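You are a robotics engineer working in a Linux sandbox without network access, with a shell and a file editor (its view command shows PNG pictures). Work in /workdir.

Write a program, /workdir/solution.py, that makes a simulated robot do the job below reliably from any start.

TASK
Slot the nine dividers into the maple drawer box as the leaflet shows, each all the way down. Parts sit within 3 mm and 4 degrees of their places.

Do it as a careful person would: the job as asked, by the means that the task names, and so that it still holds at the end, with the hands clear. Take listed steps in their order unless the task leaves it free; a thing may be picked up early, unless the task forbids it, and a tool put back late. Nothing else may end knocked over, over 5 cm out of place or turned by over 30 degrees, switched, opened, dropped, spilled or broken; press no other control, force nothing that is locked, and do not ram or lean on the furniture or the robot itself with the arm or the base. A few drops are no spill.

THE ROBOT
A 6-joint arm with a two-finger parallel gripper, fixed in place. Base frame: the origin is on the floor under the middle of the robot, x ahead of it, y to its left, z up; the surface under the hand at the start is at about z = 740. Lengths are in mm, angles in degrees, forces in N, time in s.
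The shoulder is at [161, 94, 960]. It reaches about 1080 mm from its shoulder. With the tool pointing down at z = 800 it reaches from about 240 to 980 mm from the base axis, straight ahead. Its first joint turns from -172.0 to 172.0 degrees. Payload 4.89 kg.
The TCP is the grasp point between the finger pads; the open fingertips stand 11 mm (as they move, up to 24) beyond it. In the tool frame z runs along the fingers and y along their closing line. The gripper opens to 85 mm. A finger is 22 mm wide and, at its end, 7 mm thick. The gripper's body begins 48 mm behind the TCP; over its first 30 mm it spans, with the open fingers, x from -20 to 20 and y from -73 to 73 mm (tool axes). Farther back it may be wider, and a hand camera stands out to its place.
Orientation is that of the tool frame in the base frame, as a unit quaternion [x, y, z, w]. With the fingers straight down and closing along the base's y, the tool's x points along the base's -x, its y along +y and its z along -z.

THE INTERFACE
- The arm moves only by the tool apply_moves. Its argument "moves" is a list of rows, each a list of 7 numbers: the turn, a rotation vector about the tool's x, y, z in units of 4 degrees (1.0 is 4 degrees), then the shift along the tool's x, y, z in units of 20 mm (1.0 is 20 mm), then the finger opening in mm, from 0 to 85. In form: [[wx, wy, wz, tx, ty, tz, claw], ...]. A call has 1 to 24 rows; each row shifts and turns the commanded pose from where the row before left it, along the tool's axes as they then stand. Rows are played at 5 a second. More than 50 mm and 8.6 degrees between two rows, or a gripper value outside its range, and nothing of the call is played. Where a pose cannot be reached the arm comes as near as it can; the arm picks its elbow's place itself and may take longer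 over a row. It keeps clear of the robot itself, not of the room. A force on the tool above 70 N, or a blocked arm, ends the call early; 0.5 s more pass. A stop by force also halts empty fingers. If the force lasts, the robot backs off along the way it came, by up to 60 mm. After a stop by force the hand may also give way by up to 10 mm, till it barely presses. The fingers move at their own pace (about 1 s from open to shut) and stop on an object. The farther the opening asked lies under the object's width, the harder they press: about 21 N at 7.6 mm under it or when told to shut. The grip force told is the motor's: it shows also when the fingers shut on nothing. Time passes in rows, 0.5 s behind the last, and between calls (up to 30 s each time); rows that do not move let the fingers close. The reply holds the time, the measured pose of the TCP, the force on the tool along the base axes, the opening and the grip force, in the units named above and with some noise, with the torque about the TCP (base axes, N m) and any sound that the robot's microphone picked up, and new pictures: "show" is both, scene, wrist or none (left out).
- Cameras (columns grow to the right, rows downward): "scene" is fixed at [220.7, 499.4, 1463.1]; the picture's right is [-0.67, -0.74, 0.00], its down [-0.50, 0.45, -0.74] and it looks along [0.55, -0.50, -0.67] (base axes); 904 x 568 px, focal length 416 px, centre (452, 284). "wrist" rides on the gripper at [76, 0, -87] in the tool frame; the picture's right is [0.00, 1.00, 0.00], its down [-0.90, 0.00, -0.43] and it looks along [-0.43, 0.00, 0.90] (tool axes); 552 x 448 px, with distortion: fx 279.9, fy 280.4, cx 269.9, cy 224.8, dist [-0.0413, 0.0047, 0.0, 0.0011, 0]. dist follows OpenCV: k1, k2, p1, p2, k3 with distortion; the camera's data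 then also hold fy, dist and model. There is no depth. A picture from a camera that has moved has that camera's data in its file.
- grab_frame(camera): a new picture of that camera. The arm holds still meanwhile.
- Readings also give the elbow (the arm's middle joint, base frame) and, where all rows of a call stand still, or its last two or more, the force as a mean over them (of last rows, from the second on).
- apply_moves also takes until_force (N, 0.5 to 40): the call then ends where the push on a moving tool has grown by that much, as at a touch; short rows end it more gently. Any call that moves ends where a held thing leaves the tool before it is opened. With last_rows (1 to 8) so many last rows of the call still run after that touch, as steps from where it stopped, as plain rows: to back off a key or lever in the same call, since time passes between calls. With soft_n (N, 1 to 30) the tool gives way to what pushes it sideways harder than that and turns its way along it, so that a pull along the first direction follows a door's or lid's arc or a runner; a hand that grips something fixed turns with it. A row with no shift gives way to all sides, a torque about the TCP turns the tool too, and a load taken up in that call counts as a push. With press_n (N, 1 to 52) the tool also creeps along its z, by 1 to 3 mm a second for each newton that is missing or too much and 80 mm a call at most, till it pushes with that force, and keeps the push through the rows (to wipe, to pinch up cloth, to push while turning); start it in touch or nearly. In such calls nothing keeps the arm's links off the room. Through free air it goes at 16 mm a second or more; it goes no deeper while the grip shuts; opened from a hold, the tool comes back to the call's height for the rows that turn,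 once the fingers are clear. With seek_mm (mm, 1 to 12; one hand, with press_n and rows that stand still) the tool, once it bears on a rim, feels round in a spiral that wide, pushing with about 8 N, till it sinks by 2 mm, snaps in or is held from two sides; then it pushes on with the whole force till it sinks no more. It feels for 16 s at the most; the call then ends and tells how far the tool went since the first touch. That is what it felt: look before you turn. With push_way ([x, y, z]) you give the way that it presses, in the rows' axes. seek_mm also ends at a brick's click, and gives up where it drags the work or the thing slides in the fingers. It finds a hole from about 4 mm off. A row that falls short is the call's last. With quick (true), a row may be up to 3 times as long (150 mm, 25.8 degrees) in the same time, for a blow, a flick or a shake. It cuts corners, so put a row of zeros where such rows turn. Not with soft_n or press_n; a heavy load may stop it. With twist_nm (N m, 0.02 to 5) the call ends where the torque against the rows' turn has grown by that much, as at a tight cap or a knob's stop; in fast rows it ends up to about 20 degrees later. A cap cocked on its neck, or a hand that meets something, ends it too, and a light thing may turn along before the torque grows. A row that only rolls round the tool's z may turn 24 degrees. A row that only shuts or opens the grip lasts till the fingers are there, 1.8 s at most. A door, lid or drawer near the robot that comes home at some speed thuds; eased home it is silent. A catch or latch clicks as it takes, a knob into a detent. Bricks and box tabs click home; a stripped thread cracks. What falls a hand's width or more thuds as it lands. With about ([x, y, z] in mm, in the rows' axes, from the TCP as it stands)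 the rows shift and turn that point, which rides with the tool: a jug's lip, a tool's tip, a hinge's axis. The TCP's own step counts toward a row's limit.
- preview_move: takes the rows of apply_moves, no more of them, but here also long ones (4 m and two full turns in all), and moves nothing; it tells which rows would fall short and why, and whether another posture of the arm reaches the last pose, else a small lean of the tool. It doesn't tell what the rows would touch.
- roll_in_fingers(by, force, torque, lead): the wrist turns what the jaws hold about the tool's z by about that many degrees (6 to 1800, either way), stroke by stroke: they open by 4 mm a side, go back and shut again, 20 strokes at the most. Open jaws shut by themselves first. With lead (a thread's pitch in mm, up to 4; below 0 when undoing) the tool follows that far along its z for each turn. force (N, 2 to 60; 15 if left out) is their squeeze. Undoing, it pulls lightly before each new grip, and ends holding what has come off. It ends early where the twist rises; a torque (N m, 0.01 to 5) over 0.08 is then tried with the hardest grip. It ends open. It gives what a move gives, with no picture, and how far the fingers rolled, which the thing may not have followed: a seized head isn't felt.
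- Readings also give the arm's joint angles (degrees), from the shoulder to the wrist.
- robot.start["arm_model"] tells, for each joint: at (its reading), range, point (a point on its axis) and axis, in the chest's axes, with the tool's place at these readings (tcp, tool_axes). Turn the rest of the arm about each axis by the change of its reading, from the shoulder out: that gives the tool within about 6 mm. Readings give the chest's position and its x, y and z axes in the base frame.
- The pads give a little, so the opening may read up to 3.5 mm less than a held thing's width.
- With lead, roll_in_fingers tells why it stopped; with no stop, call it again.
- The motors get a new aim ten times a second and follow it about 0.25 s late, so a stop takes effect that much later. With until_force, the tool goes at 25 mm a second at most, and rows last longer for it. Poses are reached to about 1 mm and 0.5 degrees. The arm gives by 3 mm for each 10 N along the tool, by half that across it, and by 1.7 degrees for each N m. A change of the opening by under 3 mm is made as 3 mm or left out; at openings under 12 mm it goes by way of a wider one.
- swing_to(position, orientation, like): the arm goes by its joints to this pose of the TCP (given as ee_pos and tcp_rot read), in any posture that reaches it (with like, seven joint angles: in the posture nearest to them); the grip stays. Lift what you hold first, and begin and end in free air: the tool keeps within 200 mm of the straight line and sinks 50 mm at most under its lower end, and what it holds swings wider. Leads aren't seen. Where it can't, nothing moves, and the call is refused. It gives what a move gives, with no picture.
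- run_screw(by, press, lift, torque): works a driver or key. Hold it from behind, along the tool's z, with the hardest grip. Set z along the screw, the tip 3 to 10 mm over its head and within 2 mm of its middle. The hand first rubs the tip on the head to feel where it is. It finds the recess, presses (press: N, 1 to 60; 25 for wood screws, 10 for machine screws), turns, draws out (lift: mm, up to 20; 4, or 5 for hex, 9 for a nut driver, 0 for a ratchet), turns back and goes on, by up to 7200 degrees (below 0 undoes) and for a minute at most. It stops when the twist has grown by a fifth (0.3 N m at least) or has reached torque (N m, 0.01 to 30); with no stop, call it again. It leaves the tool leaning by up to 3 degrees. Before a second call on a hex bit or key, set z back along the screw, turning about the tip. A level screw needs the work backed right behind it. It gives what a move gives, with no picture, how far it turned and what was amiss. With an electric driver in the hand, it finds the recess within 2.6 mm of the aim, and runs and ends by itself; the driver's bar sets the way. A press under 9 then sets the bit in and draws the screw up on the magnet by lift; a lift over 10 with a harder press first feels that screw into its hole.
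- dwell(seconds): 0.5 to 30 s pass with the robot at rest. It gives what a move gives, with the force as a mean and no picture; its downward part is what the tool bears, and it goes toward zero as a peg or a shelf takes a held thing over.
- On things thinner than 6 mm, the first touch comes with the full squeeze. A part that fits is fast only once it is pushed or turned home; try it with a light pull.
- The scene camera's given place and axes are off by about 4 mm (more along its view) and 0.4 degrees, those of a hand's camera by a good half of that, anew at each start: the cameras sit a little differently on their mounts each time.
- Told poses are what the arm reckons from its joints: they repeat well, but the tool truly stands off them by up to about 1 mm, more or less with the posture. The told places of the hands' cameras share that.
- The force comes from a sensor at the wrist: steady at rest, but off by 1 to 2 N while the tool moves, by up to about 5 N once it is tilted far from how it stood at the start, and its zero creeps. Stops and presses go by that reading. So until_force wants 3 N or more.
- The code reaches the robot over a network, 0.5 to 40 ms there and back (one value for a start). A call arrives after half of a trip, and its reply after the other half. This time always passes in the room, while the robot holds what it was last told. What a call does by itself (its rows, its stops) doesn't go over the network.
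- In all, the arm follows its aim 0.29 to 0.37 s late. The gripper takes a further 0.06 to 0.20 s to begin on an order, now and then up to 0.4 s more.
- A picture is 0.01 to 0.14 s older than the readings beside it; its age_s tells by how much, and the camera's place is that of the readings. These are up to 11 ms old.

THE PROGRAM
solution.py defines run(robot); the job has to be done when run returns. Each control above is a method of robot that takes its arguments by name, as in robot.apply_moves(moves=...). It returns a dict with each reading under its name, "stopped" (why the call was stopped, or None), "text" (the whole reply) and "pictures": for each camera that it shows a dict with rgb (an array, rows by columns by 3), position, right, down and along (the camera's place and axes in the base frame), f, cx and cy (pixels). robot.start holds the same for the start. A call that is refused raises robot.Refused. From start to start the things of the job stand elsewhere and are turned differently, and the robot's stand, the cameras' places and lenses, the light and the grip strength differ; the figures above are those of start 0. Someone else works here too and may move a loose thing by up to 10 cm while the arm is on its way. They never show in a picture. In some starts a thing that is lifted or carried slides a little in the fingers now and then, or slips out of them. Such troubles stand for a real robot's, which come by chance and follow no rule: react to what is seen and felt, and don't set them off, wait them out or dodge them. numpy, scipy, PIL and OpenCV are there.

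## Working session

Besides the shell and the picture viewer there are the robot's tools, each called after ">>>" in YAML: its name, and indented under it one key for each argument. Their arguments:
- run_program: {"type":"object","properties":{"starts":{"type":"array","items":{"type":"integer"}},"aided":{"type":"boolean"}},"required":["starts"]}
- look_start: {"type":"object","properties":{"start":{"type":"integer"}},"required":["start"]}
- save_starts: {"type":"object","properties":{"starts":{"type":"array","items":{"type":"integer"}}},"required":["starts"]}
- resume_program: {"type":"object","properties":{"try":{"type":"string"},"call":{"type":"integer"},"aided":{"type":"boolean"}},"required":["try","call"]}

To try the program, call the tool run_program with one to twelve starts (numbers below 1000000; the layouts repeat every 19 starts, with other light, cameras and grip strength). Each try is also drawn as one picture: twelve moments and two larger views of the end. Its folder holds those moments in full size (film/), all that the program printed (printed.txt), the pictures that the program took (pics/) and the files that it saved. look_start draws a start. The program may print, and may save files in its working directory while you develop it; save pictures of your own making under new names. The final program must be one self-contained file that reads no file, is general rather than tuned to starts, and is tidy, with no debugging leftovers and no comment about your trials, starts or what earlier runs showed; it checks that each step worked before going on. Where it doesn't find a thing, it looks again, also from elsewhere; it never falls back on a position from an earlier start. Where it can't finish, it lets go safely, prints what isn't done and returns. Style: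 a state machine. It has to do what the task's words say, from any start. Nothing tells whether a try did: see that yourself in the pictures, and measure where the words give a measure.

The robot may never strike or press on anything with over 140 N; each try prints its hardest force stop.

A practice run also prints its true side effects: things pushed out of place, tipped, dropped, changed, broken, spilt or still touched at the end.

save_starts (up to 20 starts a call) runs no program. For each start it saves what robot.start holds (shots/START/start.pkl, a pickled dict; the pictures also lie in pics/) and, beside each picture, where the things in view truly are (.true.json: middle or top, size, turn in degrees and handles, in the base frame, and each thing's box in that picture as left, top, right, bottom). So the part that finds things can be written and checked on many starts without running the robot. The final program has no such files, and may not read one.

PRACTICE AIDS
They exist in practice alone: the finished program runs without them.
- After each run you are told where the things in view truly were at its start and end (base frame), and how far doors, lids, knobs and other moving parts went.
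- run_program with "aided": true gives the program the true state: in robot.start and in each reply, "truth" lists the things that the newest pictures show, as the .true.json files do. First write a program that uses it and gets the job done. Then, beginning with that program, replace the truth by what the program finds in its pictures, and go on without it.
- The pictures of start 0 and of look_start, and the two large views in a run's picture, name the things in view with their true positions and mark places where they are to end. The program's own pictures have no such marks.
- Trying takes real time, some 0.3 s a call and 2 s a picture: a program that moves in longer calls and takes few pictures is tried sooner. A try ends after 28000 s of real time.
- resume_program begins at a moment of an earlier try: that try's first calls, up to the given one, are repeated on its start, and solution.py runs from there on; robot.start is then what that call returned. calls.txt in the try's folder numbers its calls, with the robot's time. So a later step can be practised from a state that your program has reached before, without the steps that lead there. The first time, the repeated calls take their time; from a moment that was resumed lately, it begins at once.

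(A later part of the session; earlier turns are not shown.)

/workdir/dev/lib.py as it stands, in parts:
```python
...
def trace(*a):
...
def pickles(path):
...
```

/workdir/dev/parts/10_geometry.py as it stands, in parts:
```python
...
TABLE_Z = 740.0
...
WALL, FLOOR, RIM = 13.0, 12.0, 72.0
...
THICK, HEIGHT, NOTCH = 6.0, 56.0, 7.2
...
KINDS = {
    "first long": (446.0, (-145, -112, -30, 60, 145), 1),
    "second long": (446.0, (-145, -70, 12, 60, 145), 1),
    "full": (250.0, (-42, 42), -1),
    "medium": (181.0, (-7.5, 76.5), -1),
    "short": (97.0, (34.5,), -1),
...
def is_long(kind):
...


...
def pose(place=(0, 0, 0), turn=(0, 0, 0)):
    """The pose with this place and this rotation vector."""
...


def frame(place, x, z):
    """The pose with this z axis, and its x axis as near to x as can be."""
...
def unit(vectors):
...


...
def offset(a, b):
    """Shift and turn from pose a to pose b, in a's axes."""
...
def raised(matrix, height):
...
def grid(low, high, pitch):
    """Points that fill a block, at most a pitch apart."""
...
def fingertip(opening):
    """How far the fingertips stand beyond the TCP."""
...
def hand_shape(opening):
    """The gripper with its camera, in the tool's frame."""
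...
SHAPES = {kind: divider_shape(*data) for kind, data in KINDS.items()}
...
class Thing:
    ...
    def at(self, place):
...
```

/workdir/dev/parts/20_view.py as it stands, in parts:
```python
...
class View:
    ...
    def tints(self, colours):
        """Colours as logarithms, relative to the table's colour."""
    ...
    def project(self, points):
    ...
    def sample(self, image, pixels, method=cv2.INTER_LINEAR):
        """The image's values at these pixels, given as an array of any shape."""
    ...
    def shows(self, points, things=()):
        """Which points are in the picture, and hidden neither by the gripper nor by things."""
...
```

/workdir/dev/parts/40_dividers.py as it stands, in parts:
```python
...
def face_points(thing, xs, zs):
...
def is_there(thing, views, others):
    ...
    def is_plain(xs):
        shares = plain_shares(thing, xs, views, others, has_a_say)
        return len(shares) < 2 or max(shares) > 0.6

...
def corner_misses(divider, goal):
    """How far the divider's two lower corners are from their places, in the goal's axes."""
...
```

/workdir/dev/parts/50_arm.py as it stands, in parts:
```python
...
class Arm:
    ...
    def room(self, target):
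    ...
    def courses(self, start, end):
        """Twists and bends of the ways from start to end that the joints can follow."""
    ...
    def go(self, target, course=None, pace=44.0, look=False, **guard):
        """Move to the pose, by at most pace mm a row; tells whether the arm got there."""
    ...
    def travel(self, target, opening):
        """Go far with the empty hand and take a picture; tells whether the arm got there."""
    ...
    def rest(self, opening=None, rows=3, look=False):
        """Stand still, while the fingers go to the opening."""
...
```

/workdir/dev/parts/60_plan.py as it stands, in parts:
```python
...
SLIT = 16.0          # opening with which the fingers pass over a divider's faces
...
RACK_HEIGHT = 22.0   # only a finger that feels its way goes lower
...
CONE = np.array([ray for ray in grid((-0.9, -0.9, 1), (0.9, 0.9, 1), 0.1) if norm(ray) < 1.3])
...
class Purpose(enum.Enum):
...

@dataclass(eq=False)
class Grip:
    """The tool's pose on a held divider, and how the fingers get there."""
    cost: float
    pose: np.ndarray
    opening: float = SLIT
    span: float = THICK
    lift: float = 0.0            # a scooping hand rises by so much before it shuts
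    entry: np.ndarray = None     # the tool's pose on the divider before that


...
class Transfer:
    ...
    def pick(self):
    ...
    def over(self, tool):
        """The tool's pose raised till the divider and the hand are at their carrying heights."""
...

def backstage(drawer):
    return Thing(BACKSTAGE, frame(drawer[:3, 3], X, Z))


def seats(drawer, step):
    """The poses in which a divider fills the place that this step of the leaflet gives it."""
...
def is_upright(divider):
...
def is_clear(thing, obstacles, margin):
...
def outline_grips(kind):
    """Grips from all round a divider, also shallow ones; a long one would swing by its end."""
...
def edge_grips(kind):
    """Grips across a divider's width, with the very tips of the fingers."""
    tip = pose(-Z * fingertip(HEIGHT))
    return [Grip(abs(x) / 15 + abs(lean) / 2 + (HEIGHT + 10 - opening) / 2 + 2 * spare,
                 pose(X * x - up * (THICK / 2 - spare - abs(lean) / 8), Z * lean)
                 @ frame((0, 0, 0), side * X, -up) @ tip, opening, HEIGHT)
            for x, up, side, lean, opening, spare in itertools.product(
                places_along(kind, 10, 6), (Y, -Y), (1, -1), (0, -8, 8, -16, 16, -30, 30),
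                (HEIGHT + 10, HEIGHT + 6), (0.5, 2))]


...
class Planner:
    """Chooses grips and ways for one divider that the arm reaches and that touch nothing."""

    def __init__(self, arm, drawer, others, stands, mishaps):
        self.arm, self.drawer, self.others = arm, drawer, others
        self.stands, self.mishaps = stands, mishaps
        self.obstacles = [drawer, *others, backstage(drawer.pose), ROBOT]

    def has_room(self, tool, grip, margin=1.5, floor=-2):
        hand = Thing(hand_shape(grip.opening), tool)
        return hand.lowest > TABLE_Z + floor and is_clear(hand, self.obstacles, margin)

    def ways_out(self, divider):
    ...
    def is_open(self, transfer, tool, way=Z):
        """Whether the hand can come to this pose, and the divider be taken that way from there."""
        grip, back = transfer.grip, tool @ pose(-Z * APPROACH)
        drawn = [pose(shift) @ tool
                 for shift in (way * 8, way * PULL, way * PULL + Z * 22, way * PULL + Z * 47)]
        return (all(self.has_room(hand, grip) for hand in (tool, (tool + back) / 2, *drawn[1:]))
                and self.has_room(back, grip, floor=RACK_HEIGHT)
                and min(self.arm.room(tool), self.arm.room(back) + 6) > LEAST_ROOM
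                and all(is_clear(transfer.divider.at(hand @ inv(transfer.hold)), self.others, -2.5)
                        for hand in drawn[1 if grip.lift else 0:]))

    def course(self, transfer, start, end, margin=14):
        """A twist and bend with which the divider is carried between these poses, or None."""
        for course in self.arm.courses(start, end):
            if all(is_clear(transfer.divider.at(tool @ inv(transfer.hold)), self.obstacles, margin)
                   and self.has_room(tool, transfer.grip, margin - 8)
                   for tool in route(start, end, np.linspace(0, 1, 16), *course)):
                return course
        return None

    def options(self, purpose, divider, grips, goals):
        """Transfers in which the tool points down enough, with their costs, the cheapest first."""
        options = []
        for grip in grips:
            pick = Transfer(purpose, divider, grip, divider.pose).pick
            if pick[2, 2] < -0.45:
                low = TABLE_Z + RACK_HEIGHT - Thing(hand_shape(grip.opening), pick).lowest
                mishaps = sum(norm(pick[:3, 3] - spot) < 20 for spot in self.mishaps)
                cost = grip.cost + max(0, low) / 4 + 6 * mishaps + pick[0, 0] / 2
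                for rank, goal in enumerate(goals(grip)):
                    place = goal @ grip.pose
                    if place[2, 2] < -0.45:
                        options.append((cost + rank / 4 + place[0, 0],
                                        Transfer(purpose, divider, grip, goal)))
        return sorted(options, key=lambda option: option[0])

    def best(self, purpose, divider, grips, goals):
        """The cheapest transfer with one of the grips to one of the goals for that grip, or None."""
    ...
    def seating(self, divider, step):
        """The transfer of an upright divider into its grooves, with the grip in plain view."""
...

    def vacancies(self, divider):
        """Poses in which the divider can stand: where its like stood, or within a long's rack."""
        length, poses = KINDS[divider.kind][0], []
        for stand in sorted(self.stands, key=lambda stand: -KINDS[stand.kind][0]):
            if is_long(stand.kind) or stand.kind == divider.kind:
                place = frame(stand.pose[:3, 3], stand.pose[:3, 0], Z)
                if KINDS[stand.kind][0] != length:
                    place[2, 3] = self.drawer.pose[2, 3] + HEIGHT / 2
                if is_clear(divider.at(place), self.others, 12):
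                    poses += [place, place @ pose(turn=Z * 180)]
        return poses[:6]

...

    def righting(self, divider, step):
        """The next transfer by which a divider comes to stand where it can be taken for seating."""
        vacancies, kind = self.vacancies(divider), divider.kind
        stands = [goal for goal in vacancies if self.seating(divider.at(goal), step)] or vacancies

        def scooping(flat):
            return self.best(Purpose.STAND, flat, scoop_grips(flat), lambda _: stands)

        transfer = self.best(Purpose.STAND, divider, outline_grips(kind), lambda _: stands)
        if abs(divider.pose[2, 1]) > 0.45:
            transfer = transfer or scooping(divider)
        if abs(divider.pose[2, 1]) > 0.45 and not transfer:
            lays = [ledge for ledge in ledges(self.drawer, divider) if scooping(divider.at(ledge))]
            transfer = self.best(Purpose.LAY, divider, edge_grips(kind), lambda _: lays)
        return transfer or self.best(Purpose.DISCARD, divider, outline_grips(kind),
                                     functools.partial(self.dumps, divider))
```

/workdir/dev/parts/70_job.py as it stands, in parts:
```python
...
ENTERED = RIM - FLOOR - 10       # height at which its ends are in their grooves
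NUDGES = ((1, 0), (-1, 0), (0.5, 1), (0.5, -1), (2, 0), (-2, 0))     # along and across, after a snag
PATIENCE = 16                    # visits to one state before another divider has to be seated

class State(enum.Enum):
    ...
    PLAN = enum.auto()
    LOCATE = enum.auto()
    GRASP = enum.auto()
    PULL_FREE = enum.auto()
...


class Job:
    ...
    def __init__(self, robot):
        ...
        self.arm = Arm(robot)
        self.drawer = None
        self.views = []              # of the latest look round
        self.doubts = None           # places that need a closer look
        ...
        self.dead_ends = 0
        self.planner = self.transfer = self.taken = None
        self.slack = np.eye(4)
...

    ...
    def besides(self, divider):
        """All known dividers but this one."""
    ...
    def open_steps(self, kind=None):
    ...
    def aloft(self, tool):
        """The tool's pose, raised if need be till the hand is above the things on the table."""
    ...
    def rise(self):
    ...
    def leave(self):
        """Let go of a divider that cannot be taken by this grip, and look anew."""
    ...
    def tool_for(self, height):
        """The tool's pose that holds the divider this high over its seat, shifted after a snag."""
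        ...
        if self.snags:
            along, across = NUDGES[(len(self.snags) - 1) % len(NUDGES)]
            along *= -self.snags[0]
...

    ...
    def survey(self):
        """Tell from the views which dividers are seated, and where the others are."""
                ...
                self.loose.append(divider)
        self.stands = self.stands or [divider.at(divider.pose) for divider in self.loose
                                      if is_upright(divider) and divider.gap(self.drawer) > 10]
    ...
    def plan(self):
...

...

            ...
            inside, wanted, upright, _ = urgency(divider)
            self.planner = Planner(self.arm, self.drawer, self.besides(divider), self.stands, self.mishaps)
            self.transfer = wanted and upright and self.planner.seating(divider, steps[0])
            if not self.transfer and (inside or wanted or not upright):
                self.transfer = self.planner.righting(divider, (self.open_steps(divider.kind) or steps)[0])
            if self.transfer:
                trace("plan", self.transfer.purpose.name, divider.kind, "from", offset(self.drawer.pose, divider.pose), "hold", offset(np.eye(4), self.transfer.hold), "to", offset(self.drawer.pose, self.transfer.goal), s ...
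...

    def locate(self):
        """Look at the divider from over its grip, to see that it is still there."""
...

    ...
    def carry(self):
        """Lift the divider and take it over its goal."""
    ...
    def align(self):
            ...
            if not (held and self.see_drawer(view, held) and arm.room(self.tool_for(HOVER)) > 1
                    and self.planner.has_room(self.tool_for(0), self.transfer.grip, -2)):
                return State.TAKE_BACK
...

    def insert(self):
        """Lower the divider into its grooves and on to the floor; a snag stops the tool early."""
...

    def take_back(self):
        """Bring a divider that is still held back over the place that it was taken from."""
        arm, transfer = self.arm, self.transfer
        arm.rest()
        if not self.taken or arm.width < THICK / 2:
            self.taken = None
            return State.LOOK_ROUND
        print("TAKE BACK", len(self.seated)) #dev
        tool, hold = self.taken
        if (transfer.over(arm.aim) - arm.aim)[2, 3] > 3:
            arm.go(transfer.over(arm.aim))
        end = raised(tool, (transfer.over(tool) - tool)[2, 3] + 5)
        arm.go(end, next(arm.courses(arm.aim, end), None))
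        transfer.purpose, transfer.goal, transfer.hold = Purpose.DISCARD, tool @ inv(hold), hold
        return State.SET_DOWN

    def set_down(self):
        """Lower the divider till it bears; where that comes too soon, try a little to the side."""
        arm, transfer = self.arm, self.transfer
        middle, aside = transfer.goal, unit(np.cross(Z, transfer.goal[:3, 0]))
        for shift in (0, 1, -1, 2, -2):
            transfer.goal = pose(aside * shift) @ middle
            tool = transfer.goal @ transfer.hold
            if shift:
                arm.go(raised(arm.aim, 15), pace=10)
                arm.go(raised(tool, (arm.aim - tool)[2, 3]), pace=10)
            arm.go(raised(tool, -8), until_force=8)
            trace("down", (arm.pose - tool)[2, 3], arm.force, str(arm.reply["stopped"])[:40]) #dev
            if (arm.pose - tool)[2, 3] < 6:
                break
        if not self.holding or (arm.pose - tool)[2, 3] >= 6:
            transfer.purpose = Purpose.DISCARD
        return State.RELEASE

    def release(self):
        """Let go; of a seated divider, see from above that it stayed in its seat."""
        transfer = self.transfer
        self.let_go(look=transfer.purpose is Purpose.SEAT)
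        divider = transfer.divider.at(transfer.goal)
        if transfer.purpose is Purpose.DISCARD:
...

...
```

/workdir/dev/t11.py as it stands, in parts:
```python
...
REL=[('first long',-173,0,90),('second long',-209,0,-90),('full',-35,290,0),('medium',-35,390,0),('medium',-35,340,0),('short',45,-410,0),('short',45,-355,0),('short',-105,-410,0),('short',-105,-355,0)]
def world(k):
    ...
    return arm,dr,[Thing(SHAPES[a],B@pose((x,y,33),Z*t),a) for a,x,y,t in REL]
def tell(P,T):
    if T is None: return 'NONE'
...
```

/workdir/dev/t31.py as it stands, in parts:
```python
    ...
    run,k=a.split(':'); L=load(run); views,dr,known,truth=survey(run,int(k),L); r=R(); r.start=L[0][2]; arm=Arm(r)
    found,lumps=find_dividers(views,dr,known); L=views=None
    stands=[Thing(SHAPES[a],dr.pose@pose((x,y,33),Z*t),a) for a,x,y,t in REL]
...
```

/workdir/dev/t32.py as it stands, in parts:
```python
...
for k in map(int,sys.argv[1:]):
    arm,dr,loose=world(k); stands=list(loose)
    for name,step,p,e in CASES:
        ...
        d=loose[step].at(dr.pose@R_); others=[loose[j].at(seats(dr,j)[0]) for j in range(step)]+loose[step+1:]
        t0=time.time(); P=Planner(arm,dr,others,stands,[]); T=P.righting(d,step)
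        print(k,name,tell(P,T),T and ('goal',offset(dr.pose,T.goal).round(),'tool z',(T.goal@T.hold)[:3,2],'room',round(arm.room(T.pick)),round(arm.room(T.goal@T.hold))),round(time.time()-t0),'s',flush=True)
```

View /workdir/v/t.png

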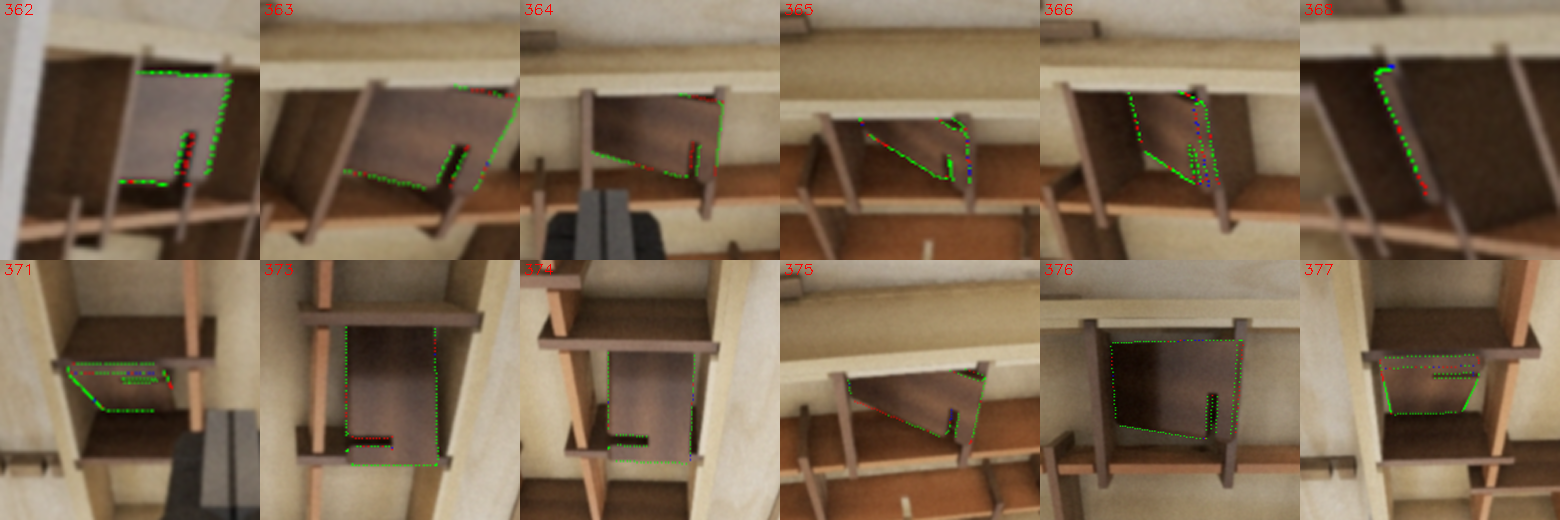

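```bash
cd /workdir && python3 - <<'EOF'
p='dev/parts/40_dividers.py'; s=open(p).read()
s=s.replace("return len(shares) < 2 or max(shares) > 0.6","return len(shares) < 2 or np.percentile(shares, 88) > 0.6")
s=s.rstrip()+'''


class Table:
    """Where the views show bare table round the drawer."""

    PITCH, SIZE = 5, np.array([600, 1400, 0])

    def __init__(self, views, drawer, dividers):
        self.corner = drawer.pose[:3, 3] - (400, 700, 0)
        points = grid(self.corner, self.corner + self.SIZE, self.PITCH)
        bare = seen = 0
        for view in views:
            shown = view.shows(points, [drawer, *dividers])
            red, shade, blue = view.tints(view.sample(view.colours, view.project(points))).T
            bare += shown & (np.abs(shade) < 0.3) & (np.abs(red - blue + shade / 2) < 0.09)
            seen += shown
        shares = ((seen > 1) * bare / np.maximum(seen, 1)).reshape(self.SIZE[:2] // self.PITCH + 1)
        bare = ndimage.uniform_filter(shares, 3, mode="constant") > 0.4
        self.margins = self.PITCH * ndimage.distance_transform_edt(np.pad(bare, 1))[1:-1, 1:-1]

    def margin(self, points):
        """How far the table is bare round each of these points."""
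        return ndimage.map_coordinates(self.margins, (points - self.corner)[:, :2].T / self.PITCH,
                                       order=0)

    def spots(self, length, margin):
        """Poses along which the table is bare to this margin, the nearest to the robot first."""
        line = grid(-X * length / 2, X * length / 2, 20)
        points = sorted(grid(self.corner, self.corner + self.SIZE, 30), key=norm)
        spots = (pose(point, Z * turn) for point in points for turn in (0, 90))
        return (spot for spot in spots if self.margin(carry(spot, line)).min() > margin)


'''
open(p,'w').write(s)

p='dev/parts/60_plan.py'; s=open(p).read()
s=s.replace('''def backstage(drawer):''','''@dataclass
class Nudge:
    """The shut fingertips come down at this pose, by the depth at most, and then shift."""
    tool: np.ndarray
    force: float
    depth: float
    shift: np.ndarray


def backstage(drawer):''')
s=s.replace("(HEIGHT + 10 - opening) / 2 + 2 * spare,","(HEIGHT + 10 - opening) / 2 + 1.5 ** spare,")
s=s.replace("(HEIGHT + 10, HEIGHT + 6), (0.5, 2))]","(HEIGHT + 10, HEIGHT + 6), (-3, 0, 2))]")
s=s.replace('''    def __init__(self, arm, drawer, others, stands, mishaps):
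        self.arm, self.drawer, self.others = arm, drawer, others
''','''    def __init__(self, arm, table, drawer, others, stands, mishaps):
        self.arm, self.table, self.drawer, self.others = arm, table, drawer, others
''')
s=s.replace('''    def has_room(self, tool, grip, margin=1.5, floor=-2):
        hand = Thing(hand_shape(grip.opening), tool)
        return hand.lowest > TABLE_Z + floor and is_clear(hand, self.obstacles, margin)
''','''    def has_room(self, tool, opening, margin=1.5, floor=0):
        hand = Thing(hand_shape(opening), tool)
        return hand.lowest > self.drawer.pose[2, 3] + floor and is_clear(hand, self.obstacles, margin)

    def mishaps_at(self, tool):
        return sum(norm(tool[:3, 3] - spot) < 20 for spot in self.mishaps)
''')
s=s.replace('''        return (all(self.has_room(hand, grip) for hand in (tool, (tool + back) / 2, *drawn[1:]))
                and self.has_room(back, grip, floor=RACK_HEIGHT)
''','''        hands = tool, (tool + back) / 2, *drawn[1:]
        return (all(self.has_room(hand, grip.opening) for hand in hands)
                and self.has_room(back, grip.opening, floor=RACK_HEIGHT)
''')
s=s.replace("self.has_room(tool, transfer.grip, margin - 8)","self.has_room(tool, transfer.grip.opening, margin - 8)")
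s=s.replace('''                mishaps = sum(norm(pick[:3, 3] - spot) < 20 for spot in self.mishaps)
                cost = grip.cost + max(0, low) / 4 + 6 * mishaps + pick[0, 0] / 2
''','''                cost = grip.cost + max(0, low) / 8 + 6 * self.mishaps_at(pick) + pick[0, 0] / 2
''')
a=s.index('    def vacancies('); b=s.index('    def righting(')
s=s[:a]+'''    def bare_spots(self, divider):
        """A few poses on the table that have room all round for the divider to lie."""
        spots = self.table.spots(2 * divider.shape.high[0], 60)
        spots = (spot for spot in spots if is_clear(divider.at(spot), self.obstacles, 60))
        return list(itertools.islice(spots, 3))

    def vacancies(self, divider):
        """Poses in which the divider can stand: in a rack where its like stood, or on its own."""
        slots = [frame(stand.pose[:3, 3], stand.pose[:3, 0], Z) for stand in self.stands
                 if KINDS[stand.kind][0] == KINDS[divider.kind][0]]
        poses = [slot for slot in slots if is_clear(divider.at(slot), self.others, 12)]
        poses = sorted(poses, key=lambda slot: norm(slot[:3, 3]))[:2]
        poses += [raised(spot, HEIGHT / 2) for spot in self.bare_spots(divider)[:2]]
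        return [place @ pose(turn=Z * turn) for place in poses for turn in (0, 180)]

    def dumps(self, divider, grip, spots):
        """Poses on these spots in which the grip holds the divider as flat as it can."""
        downs = unit(CONE @ grip.pose[:3, :3].T)
        heights = np.abs(downs) @ divider.shape.high
        resting = raised(inv(frame((0, 0, 0), X, -downs[heights.argmin()])), heights.min())
        return [spot @ pose(turn=Z * turn) @ resting for spot in spots for turn in (0, 180)]

'''+s[b:]
s=s.replace('''        return transfer or self.best(Purpose.DISCARD, divider, outline_grips(kind),
                                     functools.partial(self.dumps, divider))

''','''        rim = [self.drawer.pose @ pose((-45, y, RIM)) for y in (0, -90, 90)]
        spots = rim if is_long(kind) else self.bare_spots(divider)
        return transfer or self.best(Purpose.DISCARD, divider, outline_grips(kind),
                                     lambda grip: self.dumps(divider, grip, spots))

    def nudge(self, spots, force, depth, shift):
        """A nudge at the first of these spots where the hand has room for it, or None."""
        for spot, turn in itertools.product(spots, (180, 90, -90, 0, 135, -135)):
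            tool = pose(spot + Z * fingertip(0), Z * turn) @ frame((0, 0, 0), X, -Z)
            hands = [pose(step) @ tool for step in (Z * 80, Z * 0, Z * (3 - depth), shift)]
            if self.mishaps_at(tool) < 2 and all(
                    self.has_room(hand, 0, 0) and self.arm.room(hand) > 3 for hand in hands):
                return Nudge(tool, force, depth, shift)
        return None

    def pressing(self, divider, steps):
        """The nudge that presses home a divider which sticks in its grooves, if it does."""
        for seat in itertools.chain(*(seats(self.drawer, step) for step in steps)):
            misses = corner_misses(divider, seat)
            if misses[:, :2].max() < 5 and misses[:, 2].max() < HEIGHT and is_upright(divider):
                end = divider.shape.high[0] * np.sign(divider.pose[2, 0])
                shares = (0.5, 0.3, 0.1, 0.7) if np.ptp(misses[:, 2]) > 3 else (0, 0.2, -0.2, 0.4)
                for spot in face_points(divider, end * np.array(shares), HEIGHT / 2):
                    depth = spot[2] - (seat[2, 3] + HEIGHT / 2) + 4
                    if nudge := self.nudge([spot], 15, depth, Z * 0):
                        return nudge
        return None

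    def dragging(self, divider):
        """The nudge that steepens a divider which lies as a ramp, or draws a flat one into the open."""
        def helps(shift):
            way = [divider.at(pose(shift * share) @ divider.pose) for share in (0.3, 0.6, 0.85, 1)]
            beyond = way[-1].pose[:3, 3] + np.outer(np.arange(40, 300, 10), unit(shift))
            return (self.table.margin(beyond).max() > 20
                    and all(is_clear(moved, self.obstacles, -2.5) for moved in way)
                    and any(self.is_open(transfer, transfer.pick) for _, transfer in self.options(
                        Purpose.LAY, way[2], edge_grips(divider.kind), lambda _: [divider.pose])))

        along, normal = (axis * np.sign(axis[2]) for axis in divider.pose[:3, :2].T)
        spots = face_points(divider, np.array([0, -12, 12, 0, 0]), np.array([0, 0, 0, -14, 14]))
        shifts = filter(helps, (pose(turn=Z * turn)[:3, 0] * far
                                for far in (25, 45, 70) for turn in range(0, 360, 45)))
        if along[2] > 0.4:
            shifts = [22 * unit(along * (1, 1, 0))]
        nudges = (self.nudge(spots + normal * THICK / 2, 4, 4, shift) for shift in shifts)
        return next(filter(None, nudges), None) if normal[2] > 0.5 else None


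''')
open(p,'w').write(s)

p='dev/parts/70_job.py'; s=open(p).read()
s=s.replace("    LOCATE = enum.auto()\n","    NUDGE = enum.auto()\n    LOCATE = enum.auto()\n")
s=s.replace("NUDGES = ((1, 0)","DODGES = ((1, 0)").replace("NUDGES[(len(self.snags) - 1) % len(NUDGES)]","DODGES[(len(self.snags) - 1) % len(DODGES)]").replace("DODGES","RETRIES")
s=s.replace("        self.drawer = None\n","        self.table = self.drawer = None\n")
s=s.replace("self.planner = self.transfer = self.taken = None","self.planner = self.transfer = self.push = self.taken = None")
s=s.replace("        self.stands = self.stands or","        self.table = Table(self.views, self.drawer, self.loose)\n        self.stands = self.stands or")
s=s.replace('''            self.planner = Planner(self.arm, self.drawer, self.besides(divider), self.stands, self.mishaps)
            self.transfer = wanted and upright and self.planner.seating(divider, steps[0])
            if not self.transfer and (inside or wanted or not upright):
                self.transfer = self.planner.righting(divider, (self.open_steps(divider.kind) or steps)[0])
''','''            own_steps = self.open_steps(divider.kind) or steps
            planner = self.planner = Planner(self.arm, self.table, self.drawer, self.besides(divider),
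                                             self.stands, self.mishaps)
            self.push = planner.pressing(divider, own_steps)
            self.transfer = not self.push and wanted and upright and planner.seating(divider, steps[0])
            if not (self.push or self.transfer) and (inside or wanted or not upright):
                self.transfer = planner.righting(divider, own_steps[0])
                self.push = not self.transfer and planner.dragging(divider)
            if self.push:
                print("NUDGE", len(self.seated), divider.kind, offset(self.drawer.pose, divider.pose).round(), self.push.force, self.push.shift.round()) #dev
                return State.NUDGE
''')
s=s.replace('''    def locate(self):''','''    def nudge(self):
        """Bear on a divider with the shut fingertips, to press it home or to drag it."""
        arm, push = self.arm, self.push
        self.mishaps.append(push.tool[:3, 3])
        self.rise()
        if arm.travel(raised(self.aloft(push.tool), 20), 0) and arm.go(raised(push.tool, 20)):
            touched = not arm.go(raised(push.tool, -push.depth), until_force=push.force)
            trace("nudge", touched, offset(push.tool, arm.pose), arm.force) #dev
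            if touched and push.shift.any():
                arm.go(pose(push.shift) @ arm.aim, pace=3.5, press_n=push.force)
                arm.aim = arm.pose
                trace("dragged", (arm.pose - push.tool)[:3, 3], arm.force, arm.reply["stopped"]) #dev
        return State.LOOK_ROUND

    def locate(self):''')
s=s.replace("self.planner.has_room(self.tool_for(0), self.transfer.grip, -2)","self.planner.has_room(self.tool_for(0), SLIT, -2)")
a=s.index('    def take_back('); b=s.index('    def release(')
s=s[:a]+'''    def take_back(self):
        """Bring a divider that is still held back over its old place; it may hang low or be caught."""
        arm, transfer = self.arm, self.transfer
        arm.rest()
        if not self.taken or arm.width < THICK / 2:
            self.taken = None
            return State.LOOK_ROUND
        print("TAKE BACK", len(self.seated)) #dev
        tool, hold = self.taken
        start, end = (raised(transfer.over(hand), SAG) for hand in (arm.aim, tool))
        if not (arm.go(start, until_force=6)
                and arm.go(end, next(arm.courses(start, end), None), until_force=6)):
            print("CAUGHT on the way back", (arm.pose - start)[:3, 3].round(), arm.force) #dev
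            return self.leave()
        transfer.purpose, transfer.goal, transfer.hold = Purpose.DISCARD, tool @ inv(hold), hold
        return State.SET_DOWN

    def set_down(self):
        """Lower the divider till it bears; where that comes too soon, try a little to the side."""
        arm, transfer = self.arm, self.transfer
        beyond, force = (8, 8) if transfer.grip.span == THICK else (1, 4)
        aside, heights = unit(np.cross(Z, transfer.goal[:3, 0])), {}

        def lower(shift):
            tool = pose(aside * shift) @ transfer.goal @ transfer.hold
            if heights and arm.go(raised(arm.aim, 15), until_force=8):
                arm.go(raised(tool, (arm.aim - tool)[2, 3]), until_force=8)
            arm.go(raised(tool, -beyond), until_force=force)
            heights[shift] = (arm.pose - tool)[2, 3]
            trace("down", heights[shift], arm.force, str(arm.reply["stopped"])[:40]) #dev
            return heights[shift] < 6

        if not (any(map(lower, (0, 1, -1, 2, -2))) and self.holding):
            transfer.purpose = Purpose.DISCARD
            if self.holding:
                lower(min(heights, key=lambda shift: heights[shift] + abs(shift)))
        return State.RELEASE

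'''+s[b:]
s=s.replace("PATIENCE = 16 ","SAG = 30                         # a divider that slid may hang this much lower\nPATIENCE = 16 ")
open(p,'w').write(s)
for f in ('dev/t11.py','dev/t31.py','dev/t32.py'):
    s=open(f).read().replace('Planner(arm,dr,','Planner(arm,table,dr,')
    if 't31' in f: s=s.replace("L=views=None","table=Table(views,dr,list(found)); L=views=None").replace("round(time.time()-t0),'s',flush=True)","round(time.time()-t0),'s','' if T else P.dragging(d),flush=True)")
    else: s=s.replace("arm,dr,loose=world(k);","arm,dr,loose=world(k); table=table_at(dr);")
    if 't11' in f: s=s.replace("def tell(","_T=[]\ndef table_at(dr):\n    if not _T:\n        v,d,_,_=survey('017_start302',0); _T.append(Table(v,d,[Thing(SHAPES[a],d.pose@pose((x,y,33),Z*t),a) for a,x,y,t in REL]))\n    _T[0].corner=dr.pose[:3,3]-(400,700,0); return _T[0]\ndef tell(")
    open(f,'w').write(s)
EOF
cat > dev/t33.py <<'EOF'
from lib import *
from t11 import REL
for run in sys.argv[1:]:
    views=None; views,dr,known,truth=survey(run,0)
    T=Table(views,dr,[Thing(SHAPES[a],dr.pose@pose((x,y,33),Z*t),a) for a,x,y,t in REL])
    print(run,[[offset(dr.pose,s)[[0,1,5]].round().astype(int).tolist() for s in itertools.islice(T.spots(L,60),2)] for L in (97,181,250)])
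EOF
export OMP_NUM_THREADS=1 OPENBLAS_NUM_THREADS=1; python3 dev/t33.py 017_start30{1,3,4,7,8} 018_start40{2,4,7} > v/a.txt 2>&1 &
export OMP_NUM_THREADS=1 OPENBLAS_NUM_THREADS=1; python3 - <<'EOF' > /tmp/args
import sys; sys.path.insert(0,'/workdir/dev')
from lib import *
for r in (401,403,407,408,412): print(f"018_start{r}:{len(list(pickles(f'runs/018_start{r}/surveys.pkl')))-(3 if r!=412 else 1)}")
EOF
python3 dev/t31.py $(cat /tmp/args) 017_start310:3 016_start209:8 2>&1 | sed 's/array//g; s/  */ /g' | tr -d '\n' | sed 's/01[678]_start/\n/g' | sed 's/tool=.*force/force/'; wait; echo; cat v/a.txt
```

```text
401:10 short [ 3. -283. 7. 99. -1. -1.] up [ 0. 0.99 -0.16] NONE None way [-0. -0.16 0.99] 2 s NoneTraceback (most recent call last): File "/workdir/dev/t31.py", line 6, in <module> found,lumps=find_dividers(views,dr,known); table=Table(views,dr,list(found)); L=views=None ~~~~~^^^^^^^^^^^^^^^^^^^^^^ File "/workdir/dev/parts/40_dividers.py", line 317, in __init__ shares = ((seen > 1) * bare / np.maximum(seen, 1)).reshape(self.SIZE[:2] // self.PITCH + 1)ValueError: cannot reshape of size 34282 into shape (121,281)
017_start301 [[[-190, 402, 90], [-100, -551, 90]], [[-190, 432, 90], [-190, 462, 90]], [[-190, 492, 90], [-70, 491, 0]]]
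017_start303 [[[-100, -551, 90], [-100, -581, 90]], [[-10, -521, 0], [-10, -551, 0]], [[140, 462, 90], [140, 492, 90]]]
017_start304 [[[-190, 402, 90], [-190, 432, 90]], [[-190, 432, 90], [-190, 462, 90]], [[-190, 462, 90], [-190, 492, 90]]]
017_start307 [[[-100, -551, 90], [-100, -581, 90]], [[-10, -521, 0], [-10, -551, 0]], [[-70, 491, 0], [-40, 491, 0]]]
017_start308 [[[-100, -551, 90], [-99, -581, 90]], [[-10, -521, 0], [-10, -551, 0]], []]
018_start402 [[[-100, -551, 90], [-100, -581, 90]], [[-10, -521, 0], [-190, 432, 90]], [[-190, 462, 90], [-70, 491, 0]]]
018_start404 [[[-100, -551, 90], [-100, -581, 90]], [[-10, -521, 0], [-10, -551, 0]], [[140, 462, 90], [140, 492, 90]]]
018_start407 [[[-100, -551, 90], [-101, -581, 90]], [[-10, -521, 0], [-10, -551, 0]], [[140, 462, 90], [140, 491, 90]]]
```

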